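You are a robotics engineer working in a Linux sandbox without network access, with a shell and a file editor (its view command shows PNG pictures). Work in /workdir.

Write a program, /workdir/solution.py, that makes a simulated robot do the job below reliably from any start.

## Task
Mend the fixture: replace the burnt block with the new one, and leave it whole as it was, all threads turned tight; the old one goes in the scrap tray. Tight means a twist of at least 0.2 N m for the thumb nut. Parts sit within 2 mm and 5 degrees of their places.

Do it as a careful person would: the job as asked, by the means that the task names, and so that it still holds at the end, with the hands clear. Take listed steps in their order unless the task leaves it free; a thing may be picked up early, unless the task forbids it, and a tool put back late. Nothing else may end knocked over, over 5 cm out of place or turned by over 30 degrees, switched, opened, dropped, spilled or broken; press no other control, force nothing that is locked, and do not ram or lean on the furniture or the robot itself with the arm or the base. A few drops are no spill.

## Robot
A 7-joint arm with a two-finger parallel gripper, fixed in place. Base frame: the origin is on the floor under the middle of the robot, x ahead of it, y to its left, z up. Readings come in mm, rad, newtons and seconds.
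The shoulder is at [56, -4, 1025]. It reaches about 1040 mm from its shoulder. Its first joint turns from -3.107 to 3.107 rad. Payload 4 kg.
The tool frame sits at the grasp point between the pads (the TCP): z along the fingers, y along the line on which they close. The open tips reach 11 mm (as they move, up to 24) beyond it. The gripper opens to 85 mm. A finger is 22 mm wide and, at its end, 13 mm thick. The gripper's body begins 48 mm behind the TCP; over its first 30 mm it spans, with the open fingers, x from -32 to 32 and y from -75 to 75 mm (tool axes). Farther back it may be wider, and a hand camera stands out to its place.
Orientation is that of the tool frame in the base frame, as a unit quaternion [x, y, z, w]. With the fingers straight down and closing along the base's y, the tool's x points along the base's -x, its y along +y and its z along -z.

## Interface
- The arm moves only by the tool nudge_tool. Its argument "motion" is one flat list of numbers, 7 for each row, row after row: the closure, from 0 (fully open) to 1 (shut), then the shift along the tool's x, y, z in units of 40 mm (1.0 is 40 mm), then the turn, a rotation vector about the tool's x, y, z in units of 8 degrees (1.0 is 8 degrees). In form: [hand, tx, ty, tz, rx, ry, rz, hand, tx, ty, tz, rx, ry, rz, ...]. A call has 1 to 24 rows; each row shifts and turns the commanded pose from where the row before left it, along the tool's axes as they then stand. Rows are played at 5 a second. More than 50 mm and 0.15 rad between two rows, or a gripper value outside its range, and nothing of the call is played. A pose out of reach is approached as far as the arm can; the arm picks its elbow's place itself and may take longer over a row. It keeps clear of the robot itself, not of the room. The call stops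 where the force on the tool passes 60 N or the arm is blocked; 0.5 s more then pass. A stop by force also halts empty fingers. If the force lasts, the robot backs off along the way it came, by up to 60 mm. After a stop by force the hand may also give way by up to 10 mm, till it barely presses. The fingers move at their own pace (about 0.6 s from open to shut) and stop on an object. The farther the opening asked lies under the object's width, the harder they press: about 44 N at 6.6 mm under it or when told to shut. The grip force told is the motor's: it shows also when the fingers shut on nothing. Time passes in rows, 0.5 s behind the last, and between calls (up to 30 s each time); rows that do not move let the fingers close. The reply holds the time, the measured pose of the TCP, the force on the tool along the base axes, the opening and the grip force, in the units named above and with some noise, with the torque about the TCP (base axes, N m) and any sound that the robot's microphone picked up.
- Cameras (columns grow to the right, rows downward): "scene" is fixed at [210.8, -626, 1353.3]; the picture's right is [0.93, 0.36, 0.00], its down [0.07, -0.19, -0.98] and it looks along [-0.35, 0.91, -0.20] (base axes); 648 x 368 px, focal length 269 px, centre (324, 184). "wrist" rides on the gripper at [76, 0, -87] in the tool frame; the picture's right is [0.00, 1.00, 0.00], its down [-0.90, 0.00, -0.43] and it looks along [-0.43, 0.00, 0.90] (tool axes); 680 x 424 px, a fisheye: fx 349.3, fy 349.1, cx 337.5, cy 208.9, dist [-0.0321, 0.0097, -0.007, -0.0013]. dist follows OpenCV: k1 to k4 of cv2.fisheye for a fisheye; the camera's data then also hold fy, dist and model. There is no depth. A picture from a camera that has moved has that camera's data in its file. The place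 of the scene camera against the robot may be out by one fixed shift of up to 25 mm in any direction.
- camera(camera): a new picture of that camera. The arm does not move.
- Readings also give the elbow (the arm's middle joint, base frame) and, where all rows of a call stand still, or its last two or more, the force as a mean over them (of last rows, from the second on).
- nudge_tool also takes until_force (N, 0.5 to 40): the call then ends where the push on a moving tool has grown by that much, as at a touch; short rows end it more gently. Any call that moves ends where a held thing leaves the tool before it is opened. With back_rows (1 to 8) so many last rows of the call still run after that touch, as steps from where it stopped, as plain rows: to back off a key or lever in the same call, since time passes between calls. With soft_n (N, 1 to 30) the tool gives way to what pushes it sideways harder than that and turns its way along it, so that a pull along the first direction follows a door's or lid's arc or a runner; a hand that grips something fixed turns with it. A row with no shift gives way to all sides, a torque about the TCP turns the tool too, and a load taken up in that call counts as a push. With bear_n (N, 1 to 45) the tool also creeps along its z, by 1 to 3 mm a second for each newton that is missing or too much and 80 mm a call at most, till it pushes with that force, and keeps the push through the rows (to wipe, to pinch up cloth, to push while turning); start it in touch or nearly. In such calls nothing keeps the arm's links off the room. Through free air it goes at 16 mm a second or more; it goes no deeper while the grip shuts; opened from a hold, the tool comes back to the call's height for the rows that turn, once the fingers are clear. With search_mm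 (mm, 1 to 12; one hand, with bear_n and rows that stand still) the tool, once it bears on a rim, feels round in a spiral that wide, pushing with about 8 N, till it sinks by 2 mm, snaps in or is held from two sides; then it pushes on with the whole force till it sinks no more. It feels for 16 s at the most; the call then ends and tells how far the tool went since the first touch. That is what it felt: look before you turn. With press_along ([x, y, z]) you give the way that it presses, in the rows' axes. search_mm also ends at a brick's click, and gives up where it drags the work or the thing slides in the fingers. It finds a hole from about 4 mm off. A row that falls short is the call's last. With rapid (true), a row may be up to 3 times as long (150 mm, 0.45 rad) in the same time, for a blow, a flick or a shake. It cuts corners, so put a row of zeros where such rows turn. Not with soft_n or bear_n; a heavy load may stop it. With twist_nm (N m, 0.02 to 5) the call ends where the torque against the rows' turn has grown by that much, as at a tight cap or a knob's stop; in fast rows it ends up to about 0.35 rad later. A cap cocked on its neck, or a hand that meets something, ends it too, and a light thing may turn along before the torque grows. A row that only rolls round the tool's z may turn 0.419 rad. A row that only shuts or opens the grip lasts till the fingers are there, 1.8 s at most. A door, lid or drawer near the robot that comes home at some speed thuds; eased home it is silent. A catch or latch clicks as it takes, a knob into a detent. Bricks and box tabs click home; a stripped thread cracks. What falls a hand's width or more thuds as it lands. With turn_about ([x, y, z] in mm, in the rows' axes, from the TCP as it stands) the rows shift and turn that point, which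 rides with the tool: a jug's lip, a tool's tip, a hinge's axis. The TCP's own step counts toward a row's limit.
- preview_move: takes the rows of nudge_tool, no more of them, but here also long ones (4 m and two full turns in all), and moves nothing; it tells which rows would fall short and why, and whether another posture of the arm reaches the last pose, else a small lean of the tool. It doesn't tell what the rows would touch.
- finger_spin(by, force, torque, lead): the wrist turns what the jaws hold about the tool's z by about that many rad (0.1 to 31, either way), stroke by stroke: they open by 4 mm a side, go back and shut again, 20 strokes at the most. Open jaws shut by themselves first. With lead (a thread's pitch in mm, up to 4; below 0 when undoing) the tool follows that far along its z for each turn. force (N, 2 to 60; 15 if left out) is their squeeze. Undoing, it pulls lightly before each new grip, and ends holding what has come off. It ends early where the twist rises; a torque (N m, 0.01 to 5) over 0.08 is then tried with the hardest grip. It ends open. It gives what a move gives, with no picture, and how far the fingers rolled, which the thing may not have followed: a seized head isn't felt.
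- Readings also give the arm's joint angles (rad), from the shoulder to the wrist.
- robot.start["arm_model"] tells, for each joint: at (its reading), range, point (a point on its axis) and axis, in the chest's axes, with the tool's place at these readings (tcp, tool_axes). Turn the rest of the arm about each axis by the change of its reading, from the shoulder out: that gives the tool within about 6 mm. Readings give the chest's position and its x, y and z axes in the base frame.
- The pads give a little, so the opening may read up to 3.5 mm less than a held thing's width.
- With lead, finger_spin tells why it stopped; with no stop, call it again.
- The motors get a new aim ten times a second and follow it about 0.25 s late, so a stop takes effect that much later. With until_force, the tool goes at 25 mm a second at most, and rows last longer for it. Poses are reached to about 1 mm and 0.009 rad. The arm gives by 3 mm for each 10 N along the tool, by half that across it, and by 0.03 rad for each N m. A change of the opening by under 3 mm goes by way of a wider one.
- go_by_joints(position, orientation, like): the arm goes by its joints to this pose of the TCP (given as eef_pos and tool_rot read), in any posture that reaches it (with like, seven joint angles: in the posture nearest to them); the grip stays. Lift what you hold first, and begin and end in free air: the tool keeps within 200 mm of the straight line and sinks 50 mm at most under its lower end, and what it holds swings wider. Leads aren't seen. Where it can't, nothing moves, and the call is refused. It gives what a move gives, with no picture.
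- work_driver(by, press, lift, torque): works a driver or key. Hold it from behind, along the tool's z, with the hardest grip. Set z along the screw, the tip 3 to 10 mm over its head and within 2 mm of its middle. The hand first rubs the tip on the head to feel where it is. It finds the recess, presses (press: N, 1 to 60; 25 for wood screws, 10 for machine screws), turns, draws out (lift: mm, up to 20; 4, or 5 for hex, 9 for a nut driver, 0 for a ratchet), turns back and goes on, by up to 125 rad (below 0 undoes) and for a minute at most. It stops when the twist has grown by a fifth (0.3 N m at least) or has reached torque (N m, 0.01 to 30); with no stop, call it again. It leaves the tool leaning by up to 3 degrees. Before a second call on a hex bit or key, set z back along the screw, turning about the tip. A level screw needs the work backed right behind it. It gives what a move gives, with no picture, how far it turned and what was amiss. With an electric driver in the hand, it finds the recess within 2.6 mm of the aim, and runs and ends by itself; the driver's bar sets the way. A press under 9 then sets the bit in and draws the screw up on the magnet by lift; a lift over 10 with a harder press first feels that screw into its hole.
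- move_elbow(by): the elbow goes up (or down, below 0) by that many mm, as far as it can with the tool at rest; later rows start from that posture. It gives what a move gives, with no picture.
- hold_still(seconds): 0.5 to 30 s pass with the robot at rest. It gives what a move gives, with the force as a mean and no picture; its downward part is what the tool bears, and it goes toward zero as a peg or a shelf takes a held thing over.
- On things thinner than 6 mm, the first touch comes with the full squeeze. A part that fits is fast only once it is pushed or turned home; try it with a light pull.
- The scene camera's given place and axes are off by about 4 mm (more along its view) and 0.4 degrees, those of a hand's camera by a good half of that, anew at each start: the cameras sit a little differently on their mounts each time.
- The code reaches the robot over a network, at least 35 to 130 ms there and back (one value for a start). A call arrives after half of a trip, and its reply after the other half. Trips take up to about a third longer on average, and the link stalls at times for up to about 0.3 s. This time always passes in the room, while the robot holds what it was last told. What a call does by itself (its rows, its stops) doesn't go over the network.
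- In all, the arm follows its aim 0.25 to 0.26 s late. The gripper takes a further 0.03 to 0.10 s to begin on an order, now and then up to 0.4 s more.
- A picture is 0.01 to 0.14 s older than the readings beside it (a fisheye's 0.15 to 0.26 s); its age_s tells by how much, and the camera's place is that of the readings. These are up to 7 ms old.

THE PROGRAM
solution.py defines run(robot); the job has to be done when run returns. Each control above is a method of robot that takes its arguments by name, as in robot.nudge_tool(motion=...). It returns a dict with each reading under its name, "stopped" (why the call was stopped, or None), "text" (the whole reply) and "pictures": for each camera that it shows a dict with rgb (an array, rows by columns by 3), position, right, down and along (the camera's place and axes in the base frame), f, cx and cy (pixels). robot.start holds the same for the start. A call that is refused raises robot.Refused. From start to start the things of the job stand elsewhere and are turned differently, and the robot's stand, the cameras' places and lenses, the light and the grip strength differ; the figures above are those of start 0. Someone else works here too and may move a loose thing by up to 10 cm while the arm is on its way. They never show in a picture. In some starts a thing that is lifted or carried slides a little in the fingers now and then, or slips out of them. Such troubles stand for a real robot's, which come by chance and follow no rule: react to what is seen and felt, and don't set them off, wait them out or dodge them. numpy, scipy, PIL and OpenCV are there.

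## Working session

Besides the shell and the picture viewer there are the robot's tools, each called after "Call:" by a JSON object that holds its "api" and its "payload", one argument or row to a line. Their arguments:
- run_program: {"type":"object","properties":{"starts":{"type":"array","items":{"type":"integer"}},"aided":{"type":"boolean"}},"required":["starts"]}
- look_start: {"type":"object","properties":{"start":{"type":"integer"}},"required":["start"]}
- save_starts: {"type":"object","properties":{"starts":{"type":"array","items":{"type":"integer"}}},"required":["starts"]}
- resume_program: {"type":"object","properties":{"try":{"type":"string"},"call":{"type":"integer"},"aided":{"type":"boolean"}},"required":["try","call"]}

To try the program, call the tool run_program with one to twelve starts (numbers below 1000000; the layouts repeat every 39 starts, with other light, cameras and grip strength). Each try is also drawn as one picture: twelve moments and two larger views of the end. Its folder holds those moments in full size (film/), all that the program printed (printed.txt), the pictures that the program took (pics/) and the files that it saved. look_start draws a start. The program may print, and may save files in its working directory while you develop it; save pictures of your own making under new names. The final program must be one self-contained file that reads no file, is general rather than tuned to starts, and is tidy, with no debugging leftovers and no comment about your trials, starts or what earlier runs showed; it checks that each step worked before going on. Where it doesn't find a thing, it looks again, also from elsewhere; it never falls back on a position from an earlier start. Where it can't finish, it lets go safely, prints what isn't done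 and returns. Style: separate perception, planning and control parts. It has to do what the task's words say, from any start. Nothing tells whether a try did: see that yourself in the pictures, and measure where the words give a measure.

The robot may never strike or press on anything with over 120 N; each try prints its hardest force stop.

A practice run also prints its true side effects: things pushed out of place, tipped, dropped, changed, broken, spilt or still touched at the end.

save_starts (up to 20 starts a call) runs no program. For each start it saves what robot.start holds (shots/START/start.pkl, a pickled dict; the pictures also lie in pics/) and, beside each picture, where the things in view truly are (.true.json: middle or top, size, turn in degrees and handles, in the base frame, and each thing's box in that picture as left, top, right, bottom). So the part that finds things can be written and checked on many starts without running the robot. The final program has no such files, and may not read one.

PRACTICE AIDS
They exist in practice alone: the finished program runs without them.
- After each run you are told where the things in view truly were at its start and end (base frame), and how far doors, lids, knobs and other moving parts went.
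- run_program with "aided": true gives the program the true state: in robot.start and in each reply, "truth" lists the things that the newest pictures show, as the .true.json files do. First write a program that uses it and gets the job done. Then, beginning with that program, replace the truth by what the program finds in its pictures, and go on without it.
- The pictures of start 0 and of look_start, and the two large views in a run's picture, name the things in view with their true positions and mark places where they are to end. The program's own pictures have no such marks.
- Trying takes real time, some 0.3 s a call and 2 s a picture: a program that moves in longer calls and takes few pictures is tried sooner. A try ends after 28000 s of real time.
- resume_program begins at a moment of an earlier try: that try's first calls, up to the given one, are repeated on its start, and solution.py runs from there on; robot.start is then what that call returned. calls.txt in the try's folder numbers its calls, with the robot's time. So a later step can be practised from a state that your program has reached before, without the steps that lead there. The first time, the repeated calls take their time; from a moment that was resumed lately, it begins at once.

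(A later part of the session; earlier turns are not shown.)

```bash
cd /workdir && cat src/30_perception.py src/35_parts.py
```

```text
# ----------------------------------------------------------------------------------------------
# Perception
# ----------------------------------------------------------------------------------------------

MOUNT_DOUBT = np.array([3.0, 3.0, 4.0, 0.005, 0.005, 0.005])
EDGE_CONTRAST = 7.0


class View:
    """One picture of the fisheye hand camera, with the places of the camera and the tool."""

    def __init__(self, picture, tool, gap, mount_error):
        self.rgb = picture["rgb"].astype(np.float32)
        self.hsv = cv2.cvtColor(cv2.GaussianBlur(self.rgb, (0, 0), 0.7) / 255, cv2.COLOR_RGB2HSV)
        axes = np.column_stack([picture["right"], picture["down"], picture["along"]])
        self.stated = pose(picture["position"], rotvec(axes))
        self.camera = self.stated @ mount_error
        self.focal = np.array([picture["f"], picture["fy"]])
        self.centre = np.array([picture["cx"], picture["cy"]])
        self.lens = np.r_[np.asarray(picture["dist"])[::-1], 1.0]
        self.tool, self.hand = tool, hand_shape(gap)

    def pixels(self, local):
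        """Pixels of points given in the camera's frame."""
        radius = np.hypot(local[..., 0], local[..., 1])
        angle = np.minimum(np.arctan2(radius, local[..., 2]), 1.3)
        scale = angle * np.polyval(self.lens, angle ** 2) / np.maximum(radius, 1e-9)
        return local[..., :2] * scale[..., None] * self.focal + self.centre

    def project(self, points):
        return self.pixels(apply(inverse(self.camera), points))

    def ray(self, pixels):
        offset = (np.asarray(pixels) - self.centre) / self.focal
        angle = bent = np.minimum(np.linalg.norm(offset, axis=-1, keepdims=True), 1.2)
        for _ in range(8):
            angle = bent / np.polyval(self.lens, angle ** 2)
        return np.concatenate([unit(offset) * np.sin(angle), np.cos(angle)], axis=-1) @ self.camera[:3, :3].T

    def inside(self, pixels):
        size = np.array(self.rgb.shape[1::-1])
        in_lens = np.linalg.norm((pixels - self.centre) / self.focal, axis=-1) < 0.97
        return in_lens & np.all((pixels > 4) & (pixels < size - 5), axis=-1)

    def sees(self, points, things=()):
        """Which points are in the picture and behind neither the hand nor one of the things."""
        seen = self.inside(self.project(points))
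        for shape, place in [(self.hand, self.tool), *things]:
            local = inverse(place)
            seen &= ~shape.hides(apply(local, self.camera[:3, 3]), apply(local, points))
        return seen

    def mask(self, colour):
        (hue0, hue1), (sat0, sat1), (val0, val1) = colour
        hue, sat, val = cv2.split(self.hsv)
        hit = (hue - hue0) % 360 <= hue1 - hue0
        hit &= (sat >= sat0) & (sat <= sat1) & (val >= val0) & (val <= val1 + 0.01)
        return hit.astype(np.float32)

    def share(self, colour, points, things=()):
        """The share of the points in sight that show the colour; 0 if hardly any is in sight."""
        seen = self.sees(points, things)
        if seen.mean() < 0.2:
            return 0.0
        return float(sample(self.mask(colour), self.project(points[seen])[None]).mean())


def sample(image, pixels, smooth=cv2.INTER_LINEAR):
    return cv2.remap(image, pixels.astype(np.float32), None, smooth)


def edges_in_sight(view, shape, place, others):
    eye = apply(inverse(place), view.camera[:3, 3])
    facing = ((eye - shape.points) * shape.facing).sum(1) >= 0
    return facing & view.sees(apply(place, shape.points), [(shape, place), *others])


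def edge_normals(view, in_camera, points, tangents):
    pixels = view.pixels(apply(in_camera, points))
    along = unit(view.pixels(apply(in_camera, points + 0.1 * tangents)) - pixels)
    return pixels, along[:, ::-1] * [1, -1]


def nearest_edges(view, pixels, normals, reach):
    """For each pixel, the offset along its normal to the clearest edge near it, and its contrast."""
    steps = np.arange(-reach - 1.5, reach + 1.6, 0.5)
    lines = pixels[:, None] + steps[:, None] * normals[:, None]
    beside = 0.7 * normals[:, None, ::-1] * [1, -1]
    profile = sum(sample(view.rgb, lines + k * beside, cv2.INTER_CUBIC) for k in (-1, 0, 1)) / 3
    slope = np.linalg.norm(profile[:, 2:] - profile[:, :-2], axis=2)
    before, here, after, steps = slope[:, :-2], slope[:, 1:-1], slope[:, 2:], steps[2:-2]
    peaks = np.where((here >= before) & (here >= after), here, 0)
    best = np.arange(len(pixels)), (peaks * np.exp(-(steps / reach) ** 2)).argmax(1)
    bend = np.minimum(before[best] - 2 * here[best] + after[best], -1e-6)
    return steps[best[1]] + np.clip(0.25 * (before[best] - after[best]) / bend, -0.5, 0.5), peaks[best]


def match_edges(view, shape, in_camera, reach, others):
    """The shape's edge points in sight, where the picture shows them, and how clearly."""
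    seen = edges_in_sight(view, shape, view.camera @ in_camera, others)
    if not seen.any():
        return np.zeros((0, 3)), np.zeros((0, 2)), np.zeros((0, 2)), np.zeros(0)
    pixels, normals = edge_normals(view, in_camera, shape.points[seen], shape.tangents[seen])
    offsets, contrast = nearest_edges(view, pixels, normals, reach)
    weights = np.clip(contrast / EDGE_CONTRAST - 1, 0, 1)
    return shape.points[seen], pixels + offsets[:, None] * normals, normals, weights


def fit_edges(views, shape, in_camera, doubt, reaches, others=()):
    """Least squares over unknowns x, expected 0 +- doubt, that lay a shape's edges on the views'.

    in_camera(x, view) is the shape's pose in that camera. Returns x and the share of the edge
    points in sight that ended on an edge of the picture.
    """
    def misses(x):
        return np.concatenate([((view.pixels(apply(in_camera(x, view), points)) - found) * normals).sum(1)
                               for view, (points, found, normals, _) in zip(views, matches)])

    x = np.zeros(len(doubt))
    for reach in reaches:
        matches = [match_edges(view, shape, in_camera(x, view), reach, others) for view in views]
        clear = np.concatenate([match[3] for match in matches])
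        if len(clear) < 20:
            return x, 0.0
        miss = misses(x)
        slopes = np.column_stack([(misses(x + 1e-3 * step) - miss) / 1e-3 for step in np.diag(doubt)])
        for _ in range(4):
            weighted = slopes.T * (clear / (1 + (miss / (0.25 * reach)) ** 2))
            step = -np.linalg.solve(weighted @ slopes + np.eye(len(x)), weighted @ miss + x / doubt)
            x, miss = x + step * doubt, miss + slopes @ step
    return x, float(np.mean(clear * (np.abs(miss) < 1.0)))


def nudged(place, x):
    """A pose shifted by x[:3] and turned by x[3:] about its origin, along the outer frame's axes."""
    return pose(place[:3, 3] + x[:3], pose(turn=x[3:])[:3, :3] @ place[:3, :3])


def fit_pose(views, shape, guess, doubt, others=(), reaches=(5, 3, 2, 2)):
    """The pose near the guess that suits the views best, and the share of edges that agree."""
    x, support = fit_edges(views, shape, lambda x, view: inverse(view.camera) @ nudged(guess, x),
                           np.array(doubt, float), reaches, others)
    return nudged(guess, x), support


def find_fixture(view):
    """Poses at which the view shows two red nuts, the copper ring and the blue deck, best first."""
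    count, _, stats, centres = cv2.connectedComponentsWithStats(view.mask(RED).astype(np.uint8))
    largest = sorted(range(1, count), key=lambda i: -stats[i, cv2.CC_STAT_AREA])[:12]
    rays = [view.ray(centres[i]) for i in largest if stats[i, cv2.CC_STAT_AREA] > 40]
    drops = [ray / -ray[2] for ray in rays if ray[2] < -0.3]
    ring, deck = circle(RING, 15, 16)[0], circle(RING, 34, 16)[0]
    found = []
    for left in drops:
        for right in drops:
            depth = 2 * STUD_X / max(np.linalg.norm(right - left), 1e-6)
            if not 80 < depth < 900:
                continue
            middle = view.camera[:3, 3] + depth * (left + right) / 2 - (NUT_Z + 12) * UP
            guess = level(*middle, heading(right - left))
            if min(view.share(COPPER, apply(guess, ring)), view.share(BLUE, apply(guess, deck))) > 0.5:
                found.append(fit_pose([view], FIXTURE, guess, (8, 8, 20, 1e-4, 1e-4, 0.1), (), (6, 4, 3, 2, 2)))
    return [place for place, support in sorted(found, key=lambda f: -f[1]) if support > 0.5]


def calibrate(views, guess):
    """The fixture's pose and the error of the camera's stated place, from views all round it."""
    def fixture(x):
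        return nudged(guess, np.r_[x[:3], 0, 0, x[3]])

    def in_camera(x, view):
        return inverse(view.stated @ pose(x[4:7], x[7:])) @ fixture(x)

    doubt = np.r_[10, 10, 10, 0.05, MOUNT_DOUBT]
    x, support = fit_edges(views, FIXTURE, in_camera, doubt, (14, 12, 9, 7, 5, 3, 2, 2))
    return fixture(x), pose(x[4:7], x[7:]), support


def outline_kernel(outline, yaw, scale):
    """A filter that rewards colour inside a turned rectangle and punishes it in a band round it."""
    half, band = np.array(outline) / 2, 9.0
    reach = int(np.linalg.norm(half + band) / scale) + 1
    x, y = np.meshgrid(*[np.arange(-reach, reach + 1) * scale] * 2)
    beyond = np.maximum(np.abs(x * np.cos(yaw) + y * np.sin(yaw)) - half[0],
                        np.abs(y * np.cos(yaw) - x * np.sin(yaw)) - half[1])
    inner, outer = beyond < 0, (beyond > 3) & (beyond < band)
    return (inner / inner.sum() - 0.7 * outer / outer.sum()).astype(np.float32)


def colour_patches(view, mask, kind, floor, middle, radius):
    """Level poses on the floor, near the middle, where the mask has a patch of the kind's outline."""
    scale = 3.0 if kind is TRAY else 1.5
    steps = np.arange(-radius, radius + 1, scale)
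    x, y = np.meshgrid(middle[0] + steps, middle[1] + steps)
    pixels = view.project(np.dstack([x, y, np.full_like(x, floor + kind.seen_at)]))
    top_view = sample(mask, pixels) * view.inside(pixels)
    yaws = np.arange(0, max(kind.symmetry, 0.01), 7.5 * DEG)
    scores = np.array([cv2.filter2D(top_view, -1, outline_kernel(kind.outline, yaw, scale),
                                    borderType=cv2.BORDER_CONSTANT) for yaw in yaws])
    best, found = scores.max(0), []
    while best.max() > 0.35 and len(found) < 4:
        at = np.unravel_index(best.argmax(), best.shape)
        found.append(level(x[at], y[at], floor, yaws[scores[:, at[0], at[1]].argmax()]))
        best[np.hypot(x - x[at], y - y[at]) < 0.8 * min(kind.outline)] = 0
    return found


def find_tray(view, floor, middle, radius, things):
    """The tray's pose: a yellow patch of its size that is yellow all along the inside of its rim."""
    inner = np.vstack([edge[0] for edge in rectangle(-48, 48, -62, 62, TRAY_RIM, 8)])
    patches = colour_patches(view, view.mask(YELLOW), TRAY, floor, middle, radius)
    return next((patch for patch in patches if view.share(YELLOW, apply(patch, inner), things) > 0.85), None)


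def filled_area(view, tray):
    """How many square mm of the tray's floor a dark thing covers."""
    points = np.array([(x, y, TRAY_FLOOR + 8) for x in range(-50, 51, 2) for y in range(-64, 65, 2)])
    points = apply(tray, points)
    return 4 * view.sees(points).sum() * (1 - view.share(YELLOW, points))


def fit_resting(views, kind, guess, others=()):
    """The best pose near a guess that keeps its height and slope, and its edge support."""
    doubt = (4, 4, 0.3, 0.003, 0.003, 0.1 if kind.symmetry else 1e-4)
    starts = [(0, 0), (2.5, 0), (-2.5, 0), (0, 2.5), (0, -2.5)]
    fits = [fit_pose(views, kind.shape, shifted(guess, (x, y, 0)), doubt, others) for x, y in starts]
    return max(fits, key=lambda fit: fit[1])


def likeness(view, kind, fixture):
    """A mask of the kind's colour, lit or shaded, without the tray and at half strength on the ring."""
    hue, saturation, (_, brightest) = kind.colour
    outline = view.project(apply(fixture, circle(RING, 23, 24)[0]))
    ring = cv2.fillConvexPoly(np.ones(view.rgb.shape[:2], np.float32), np.int32(outline.round()), 0.5)
    return view.mask((hue, saturation, (0.05, brightest))) * (1 - view.mask(LEMON)) * ring


def evidence(view, mask, height, others):
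    """A picture that is 1 on the mask, -1 off it and 0 where that height is hidden."""
    rows, columns = view.rgb.shape[:2]
    pixels = np.stack(np.meshgrid(np.arange(2, columns, 4), np.arange(2, rows, 4)), axis=-1)
    rays, eye = view.ray(pixels.reshape(-1, 2)), view.camera[:3, 3]
    seen = view.sees(eye + rays * (height - eye[2]) / np.minimum(rays[:, 2:], -0.1), others)
    seen = cv2.resize(seen.reshape(pixels.shape[:2]).astype(np.float32), (columns, rows))
    return cv2.GaussianBlur((2 * mask - 1) * seen, (0, 0), 1.5)


def outline_poses(views, masks, kind, near, others):
    """Poses of any slope near a point whose outlines cover the views' masks, best first."""
    chance = np.random.default_rng(0)
    middle, some = kind.skin.mean(0), chance.choice(len(kind.skin), 250)
    pictures = [evidence(view, mask, near[2], others) for view, mask in zip(views, masks)]

    def scores(places, turns):
        axes = turns.as_matrix().transpose(0, 2, 1)
        spots, faces = (kind.skin[some] - middle) @ axes + places[:, None], kind.normals[some] @ axes
        areas = [np.abs(faces @ unit(places - view.camera[:3, 3])[:, :, None])[..., 0] for view in views]
        return sum((sample(picture, view.project(spots)) * area).mean(1)
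                   for view, picture, area in zip(views, pictures, areas))

    places, turns = near + chance.normal(0, 8, (4000, 3)), Rotation.from_quat(chance.normal(size=(4000, 4)))
    kept = np.argsort(-scores(places, turns))[:40]
    for stride in np.geomspace(1, 0.05, 16):
        parents = np.repeat(kept, 24)
        strides = stride * np.tile(np.linspace(0, 1, 24), len(kept))[:, None]
        places = places[parents] + 6 * strides * chance.normal(size=(len(parents), 3))
        turns = Rotation.from_rotvec(0.4 * strides * chance.normal(size=(len(parents), 3))) * turns[parents]
        marks = scores(places, turns)
        kept = marks.reshape(-1, 24).argmax(1) + 24 * np.arange(len(kept))
    outline_poses.marks = np.sort(marks[kept])[::-1]  # dev
    return [pose(places[i], turns[i].as_matrix()) @ pose(-middle) for i in kept[np.argsort(-marks[kept])]]


def find_lying(views, masks, kind, near, others):
    """The pose of a part that lies near a point in any way at all, or None."""
    fits = [fit_pose(views, kind.shape, place, (2, 2, 2, 0.06, 0.06, 0.06), others)
            for place in outline_poses(views, masks, kind, near, others)[:6]]
    place, support = max(fits, key=lambda fit: fit[1])
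    cover = [sample(mask, view.project(apply(place, kind.skin[None, ::20]))).mean() for view, mask in zip(views, masks)]
    note("lying", outline_poses.marks[:6], [(round(s, 2), round(tilt(p) / DEG)) for p, s in fits], np.array(cover))
    if support < 0.5 or np.median(cover) < 0.55:
        return None
    return place @ pose((0, 0, kind.top), (np.pi, 0, 0)) if kind is PLATE and tilt(place) > np.pi / 2 else place


def slid(grip, x):
    """A held part's pose in the tool frame after a shift and a turn about the middle of the grip."""
    middle = pose((0, 0, FINGER_REACH - 6))
    return middle @ nudged(inverse(middle) @ grip, np.array(x, float))


def fit_held(view, kind, grip, reaches=(4, 3, 2, 2)):
    """The held part's pose in the tool frame, near the given one, and its edge support."""
    doubt = np.array([0.6, 0.5, 3.0, 0.005, 0.02, 0.01])
    x, support = fit_edges([view], kind.shape, lambda x, v: inverse(v.camera) @ v.tool @ slid(grip, x),
                           doubt, reaches)
    return slid(grip, x), support


def find_grip(view, kind, grip):
    """The pose to which a held part has slid or swung between the pads, and its edge support."""
    def best(starts):
        return max((fit_held(view, kind, start) for start in starts), key=lambda fit: fit[1])

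    found = best(slid(grip, (0, 0, z, 0, 0, 0)) for z in (0, 2, -2, 4, 6, 8))
    if found[1] > 0.7:
        return found
    starts = [slid(grip, (x, 0, z, 0, swing * DEG, 0))
              for x in range(-8, 9, 2) for z in (-3, 0, 3, 6, 9, 12) for swing in range(-30, 31, 6)]
    starts.sort(key=lambda start: -fit_held(view, kind, start, (3,))[1])
    wider = best(starts[:8])
    return wider if wider[1] > found[1] + 0.12 else found
```

```bash
cd /workdir && cat src/40_planning.py src/50_control.py
```

```text
# ----------------------------------------------------------------------------------------------
# Planning
# ----------------------------------------------------------------------------------------------

SWEEP = 135 * DEG
BEARING_LIMIT = 150 * DEG
LEAN_RANGE, ROLL_LIMIT = (-25 * DEG, 50 * DEG), 25 * DEG


def tool_down(place, camera_heading, lean=0.0):
    """The tool pointing down, its camera on the side given; with lean the fingers swing that way."""
    return level(*place, camera_heading) @ pose(turn=(np.pi, 0, 0)) @ pose(turn=(0, lean, 0))


def slanted(place, camera_heading, lean, roll):
    """The tool leaned and also rolled, so that one finger comes lower than the other."""
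    return tool_down(place, camera_heading) @ pose(turn=(roll, 0, 0)) @ pose(turn=(0, lean, 0))


SLANTS = np.array([slanted((0, 0, 0), 0, lean, roll) for lean in np.linspace(*LEAN_RANGE, 16)
                   for roll in np.linspace(-ROLL_LIMIT, ROLL_LIMIT, 11)])


class Reach:
    """Which poses the arm can take, judged from its model."""

    def __init__(self, start):
        model = start["arm_model"]
        joints = np.array(model["point"])
        self.shoulder = np.array(start["chest position"]) + [*joints[0, :2], joints[1, 2]]
        self.length = np.linalg.norm(joints[3] - joints[1]) + np.linalg.norm(joints[5] - joints[3]) - 8
        self.hand = np.linalg.norm(joints[5] - model["tcp"])

    def outward(self, place):
        return heading(place - self.shoulder)

    def bearing(self, tool):
        """Where the camera stands, counted from straight outward; the wrist ends near a half turn."""
        return wrap(heading(tool[:3, 0]) - self.outward(tool[:3, 3]))

    def allows(self, tool):
        return np.linalg.norm(apply(tool, (0, 0, -self.hand)) - self.shoulder) <= self.length

    def is_easy(self, tool):
        """Whether a slanted pose is well within what the wrist and the elbow can do."""
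        span = np.linalg.norm(apply(tool, (0, 0, -self.hand)) - self.shoulder)
        pointing = tool[:2, 2] @ unit((tool[:3, 3] - self.shoulder)[:2])
        return 330 < span < self.length - 5 and pointing > -0.3 and abs(self.bearing(tool)) < SWEEP

    def leaned(self, tool):
        """The pose, leaned toward the robot about the fingertips as far as the reach demands."""
        tips = apply(tool, (0, 0, FINGER_REACH))
        axis = unit(np.cross(tips - self.shoulder, UP))
        for angle in np.arange(0, 45, 0.5) * DEG:
            turned = pose(tips, axis * angle) @ shifted(tool, -tips)
            if self.allows(turned):
                break
        return turned


def grasps(kind, place, floor, reach, bearing):
    """The ways to grip a part as (tool pose, width), with the bearing to aim for if it is round."""
    tips = max(place[2, 3] + kind.tips, floor + 1.5)
    point = np.r_[apply(place, (0, 0, max(kind.tips, 0) + 3))[:2], tips + FINGER_REACH]
    if not kind.symmetry:
        ways = [(reach.outward(point) + bearing + k * 15 * DEG, kind.widths[0]) for k in range(-6, 7)]
    else:
        ways = [(heading(place[:3, 0]) + k * np.pi / 2 + half, width)
                for k, width in enumerate(kind.widths) for half in (0, np.pi)]
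    tools = [(tool_down(point, way), width) for way, width in ways]
    return [(reach.leaned(tool), width) for tool, width in tools if abs(reach.bearing(tool)) < BEARING_LIMIT]


def hand_points(gap):
    """Points along the outside of the hand in the tool frame, and how much room each needs round it."""
    section = ((0, 0), (4, 0), (9, 0), (FINGER_THICKNESS, 0), (0, 8), (0, 16), (16, 12), (22, 26))
    fingers = [(x, side * (gap / 2 + y), FINGER_REACH - back)
               for x in np.linspace(-0.5, 0.5, 5) * FINGER_WIDTH for side in (-1, 1) for y, back in section]
    body = [(x, side * (gap / 2 + y), FINGER_REACH - back)
            for x in (-11, 0, 11) for side in (-1, 1) for y, back in ((10, 42), (26, 42), (18, 56), (34, 56))]
    body += [(x, y, z) for x in (-30, 30) for y in range(-70, 71, 14) for z in (-52, -66, -80)]
    body += [(100, y, -75) for y in range(-28, 29, 14)]
    points = np.vstack([fingers, body, *(circle((0, 0, z), 48, 20)[0] for z in (-100, -120, -140))])
    return points, 6.0 * (np.arange(len(points)) >= len(fingers))


def finger_room(tool, gap, obstacles):
    """The least distance, up to 10 mm, from the hand at this opening to the obstacles."""
    points, margins = hand_points(gap)
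    rooms = [(shape.distances(apply(inverse(place) @ tool, points)) - margins).min() for shape, place in obstacles]
    return min(10, *rooms)


Pinch = namedtuple("Pinch", "tool opening width gripped_place")


def contact(kind, grip):
    """How the pads meet a part that has this pose in the tool frame.

    Gives the middle and the width of what is between them, how far within their edges they
    touch it, and the angle by which the two touches are askew.
    """
    points = apply(grip, kind.skin)
    insets = np.minimum(FINGER_WIDTH / 2 - np.abs(points[:, 0]), FINGER_REACH - points[:, 2])
    points, insets = points[insets > -1.5], insets[insets > -1.5]
    if len(points) < 50:
        return 0.0, 0.0, -10.0, 0.0
    ends = points[:, 1].min(), points[:, 1].max()
    touches = [np.abs(points[:, 1] - end) < 0.7 for end in ends]
    skew = np.arccos(unit(points[touches[1]].mean(0) - points[touches[0]].mean(0))[1])
    return np.mean(ends), np.ptp(ends), min(insets[touch].max() for touch in touches), skew


def righting(kind, grip, width):
    """The slanted tool that lets a held part go best, and by how much that is then still too steep."""
    ups = SLANTS[:, 2, :3].T
    overhang = (apply(grip, kind.skin[::20]) @ ups).min(0) - (hand_points(width + 9)[0] @ ups).min(0)
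    steep = np.maximum(np.arccos(np.clip(grip[:3, 2] @ ups, -1, 1)) - kind.settles, 0)
    best = np.argmin(steep + 0.2 * np.arccos(-ups[2].clip(-1, 1)) + 0.1 * np.maximum(overhang - 5, 0))
    return SLANTS[best], steep[best]


def plan_pinch(kind, place, obstacles, reach):
    """The best Pinch for a part that does not lie upright, or None."""
    def judge(choice):
        spoke, aligned, lean, along, depth = choice
        spoke = np.round(spoke / (np.pi / 2)) * np.pi / 2 if kind.symmetry else spoke
        axis = place[:3, :3] @ (np.cos(spoke), np.sin(spoke), 0)
        roll = np.clip(-np.arcsin(np.clip(axis[2], -1, 1)) * min(aligned, 1), -ROLL_LIMIT, ROLL_LIMIT)
        tool = slanted(middle, heading(axis) + np.pi / 2, lean, roll) @ pose((along, 0, depth - FINGER_REACH))
        centre, width, inset, skew = contact(kind, inverse(tool) @ place)
        tool = tool @ pose((0, centre, 0))
        if inset < -1 or width > 60 or not reach.is_easy(tool):
            return 1e3, choice, None
        room = min(finger_room(tool, width + spare, obstacles) for spare in (0, 8))
        lack = max(0.4 - room, 0) + max(1.5 - inset, 0) + max(skew / DEG - 24, 0) / 4
        cost = 8 * righting(kind, inverse(tool) @ place, width)[1] + 6 * skew + 1.5 * np.arccos(-tool[2, 2])
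        cost += 5 * lack + 0.05 * abs(along) - min(inset, 5) - min(room, 2)
        return cost, choice, None if lack else Pinch(tool, width + 8, width, place)

    chance, middle = np.random.default_rng(0), apply(place, kind.skin.mean(0))
    obstacles = [(shape, at) for shape, at in obstacles if shape.distances(apply(inverse(at), [middle])) < 150]
    low = np.array([0, 0, LEAN_RANGE[0], -kind.outline[0] / 2, -8])
    high = np.array([2 * np.pi, 2, LEAN_RANGE[1], kind.outline[0] / 2, 20])
    ways = sorted(map(judge, chance.uniform(low, high, (2500, 5))), key=lambda way: way[0])[:12]
    for stride in np.geomspace(0.12, 0.01, 8):
        broods = [np.clip(chance.normal(way[1], stride * (high - low), (25, 5)), low, high) for way in ways]
        ways = [min([way, *map(judge, brood)], key=lambda way: way[0]) for way, brood in zip(ways, broods)]
    note("pinches", [(round(w[0], 1), w[2] is not None) for w in ways])
    return next((way[2] for way in sorted(ways, key=lambda way: way[0]) if way[2]), None)


def plan_upending(place, obstacles, reach):
    """For a steeply leaning plate: a Pinch whose closing stands it on its low edge, or None."""
    side = -np.sign(place[2, 1])
    pivot = apply(place, (0, side * 18, 0))
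    stood = level(*pivot, heading(place[:3, 0])) @ pose(turn=(-side * np.pi / 2, 0, 0)) @ pose((0, -side * 18, 0))
    high_corner = apply(place, (0, -side * 18, 0))
    opening = 2 * np.hypot(*(high_corner - pivot)[:2]) + 18
    tools = [tool_down(np.r_[apply(stood, (along, 0, 4))[:2], high_corner[2] - depth + FINGER_REACH],
                       heading(place[:3, 0]) + half)
             for along in sorted(range(-36, 37, 2), key=abs) for depth in (12, 9, 6) for half in (0, np.pi)]
    for tool in filter(reach.is_easy, tools):
        if min(finger_room(tool, gap, obstacles) for gap in np.linspace(8, opening, 6)) > 1.5:
            return Pinch(tool, opening, PLATE.top, stood)
    return None


def plan_lay_out(kind, grip, width, rest, obstacles, reach, bearing):
    """The tool pose that brings a pinched part to a flat place, as upright as may be."""
    tool = righting(kind, grip, width)[0]
    points = apply(tool @ grip, kind.skin)
    tool = shifted(tool, -np.r_[points[:, :2].mean(0), points[:, 2].min()])
    lengthwise = heading((tool @ grip)[:3, 0])
    spots = [rest] if kind is not NEW_BLOCK else [shifted(rest, shift) for shift in circle((0, 0, 0), 15, 6)[0]]
    tools = [spot @ level(0, 0, 0, yaw * DEG - lengthwise) @ tool
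             for spot in spots for yaw in range(0, 360, 180 if kind is PLATE else 15)]
    return max(tools, key=lambda way: 20 * reach.is_easy(way) - 0.5 * abs(reach.bearing(way) - bearing)
               + finger_room(shifted(way, 6 * UP), width + 9, obstacles))


def squared_up(kind, grip):
    """A part's pose in the tool frame once the pads have brought it to their middle and their planes."""
    across = grip[1, :3] * (np.abs(grip[1, :3]) == np.abs(grip[1, :3]).max() if kind.symmetry else [1, 1, 0])
    turn = np.cross(grip[:3, :3] @ unit(across), (0, 1, 0))
    grip = slid(grip, (0, 0, 0, *turn))
    return shifted(grip, (0, -apply(grip, (0, 0, kind.top / 2))[1], 0))


def equal_places(kind, place):
    """The poses in which a part looks and works as it does in this one."""
    step = kind.symmetry or 10 * DEG
    return [place @ level(0, 0, 0, yaw) for yaw in np.arange(0, 2 * np.pi - 0.01, step)]


# ----------------------------------------------------------------------------------------------
# Control
# ----------------------------------------------------------------------------------------------

FULL_GAP = 85.0
GIVE = np.array([0.15, 0.15, 0.3])


class Unfinished(Exception):
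    """The job cannot go on."""


class Stopped(Unfinished):
    """A move ended early or a step did not work out; it may be tried again."""


class Arm:
    """Moves the tool, always starting from its measured pose; load is the width of what it carries."""

    def __init__(self, robot):
        self.robot, self.reading = robot, robot.start
        self.reach = Reach(robot.start)
        self.closure = 0.0
        self.load = None
        self.mount_error = np.eye(4)

    @property
    def tool(self):
        return pose(self.reading["eef_pos"], Rotation.from_quat(self.reading["tool_rot"]).as_matrix())

    @property
    def gap(self):
        return self.reading["finger_gap"]

    @property
    def bearing(self):
        last_joint = self.reading["joint angles"][6]
        return last_joint + wrap(self.reach.bearing(self.tool) - last_joint)

    def holds(self, width):
        return abs(self.gap - width) < 4.5 and self.reading["grip_force"] > 5

    def check_load(self):
        if self.load is not None and not self.holds(self.load):
            raise Stopped("the part left the fingers")

    def row(self, shift=(0, 0, 0), turn=(0, 0, 0)):
        return [self.closure, *(np.asarray(shift) / 40), *(np.asarray(turn) / (8 * DEG))]

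    def rows_between(self, start, goal, step):
        turn = rotvec(inverse(start) @ goal)
        way = goal[:3, 3] - start[:3, 3]
        count = int(max(np.linalg.norm(way) / step, np.linalg.norm(turn) / 0.14)) + 1
        axes = [start[:3, :3] @ pose(turn=turn * k / count)[:3, :3] for k in range(count)]
        return [self.row(now.T @ way / count, turn / count) for now in axes]

    def rows_to_roll(self, angle, rise=0.0, step=0.41):
        """Rows that turn the tool anticlockwise, seen from above, while it rises."""
        count = int(abs(angle) / step) + 1
        return [self.row((0, 0, -rise / count), (0, 0, -angle / count))] * count

    def play(self, rows, **options):
        """Plays the rows and tells whether they ran to their end."""
        for first in range(0, len(rows), 24):
            motion = [float(value) for row in rows[first:first + 24] for value in row]
            self.reading = self.robot.nudge_tool(motion=motion, **options)
            self.check_load()
            if self.reading["stopped"] or "out of reach" in self.reading["text"]:
                return False
        return True

    def move(self, goal, step=40.0, **options):
        """A straight move, after a roll the way round that the wrist allows."""
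        roll = self.reach.bearing(goal) - self.bearing
        roll = roll if abs(roll) > 0.4 else 0.0
        rows = self.rows_to_roll(roll) if roll else []
        return self.play(rows + self.rows_between(self.tool @ level(0, 0, 0, -roll), goal, step), **options)

    def travel(self, goal, clear_height, step=40.0):
        """Goes to the goal by way of a height at which nothing is in the way."""
        now = self.tool
        if apart(now, goal) > 6 or np.linalg.norm(rotvec(inverse(now) @ goal)) > 0.1:
            if now[2, 3] < clear_height - 2:
                self.move(self.reach.leaned(shifted(now, (clear_height - now[2, 3]) * UP)), step)
            if goal[2, 3] < clear_height - 2:
                self.arrive(self.reach.leaned(shifted(goal, (clear_height - goal[2, 3]) * UP)), step)
        self.arrive(goal, step)

    def arrive(self, goal, step):
        if not self.move(goal, step):
            raise Stopped(self.reading["stopped"] or "the aim is out of reach")
        for _ in range(3):
            if np.linalg.norm(self.tool[:3, 3] - goal[:3, 3]) < 8:
                return
            self.pause()
        raise Stopped("the arm fell short of its aim")

    def trim(self, goal, tolerance, tries=8):
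        """Takes out what is left of a move's error, in steps smaller than that error."""
        for _ in range(tries):
            error = inverse(self.tool) @ goal
            shift, turn = error[:3, 3], rotvec(error)
            there = np.hypot(*shift[:2]) < tolerance and abs(shift[2]) < 1 and np.linalg.norm(turn) < 0.008
            if there or np.linalg.norm(self.reading["wrist_force"]) > 6:
                return
            self.play([self.row(0.7 * shift, 0.7 * turn), self.row()])

    def go_vertically(self, rise, force, step):
        """Moves up or down till the force is felt; tells whether the whole way was free."""
        now = self.tool
        return self.play(self.rows_between(now, shifted(now, rise * UP), step), until_force=force)

    def feel_for_hole(self):
        down = self.tool[:3, :3].T @ -UP
        self.play([self.row()] * 2, bear_n=8.0, search_mm=4.0, press_along=[float(x) for x in down])
        self.ease()

    def ease(self):
        """Gives way to what is left of a load on the tool."""
        for _ in range(3):
            force = self.tool[:3, :3].T @ self.reading["wrist_force"]
            if np.linalg.norm(force) > 4:
                self.play([self.row(0.8 * GIVE * force), self.row()])

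    def ask_gap(self, gap):
        """Sets the opening that the next rows ask for."""
        self.closure = float(np.clip(1 - gap / FULL_GAP, 0, 1))

    def set_gap(self, gap):
        self.ask_gap(gap)
        self.play([self.row()])

    def shut_gently(self):
        """Shuts the fingers step by step till they hold something."""
        while self.closure < 1 and self.reading["grip_force"] < 25:
            self.set_gap(FULL_GAP * (1 - self.closure) - 6)

    def pause(self):
        self.reading = self.robot.hold_still(seconds=0.5)

    def look(self):
        """A view from the hand camera, taken once the joints have come to rest."""
        for _ in range(6):
            before = np.array(self.reading["joint angles"])
            self.pause()
            self.check_load()
            if np.abs(self.reading["joint angles"] - before).max() < 0.0025:
                break
        picture = self.robot.camera(camera="wrist")["pictures"]["wrist"]
        return View(picture, self.tool, self.gap, self.mount_error)
```

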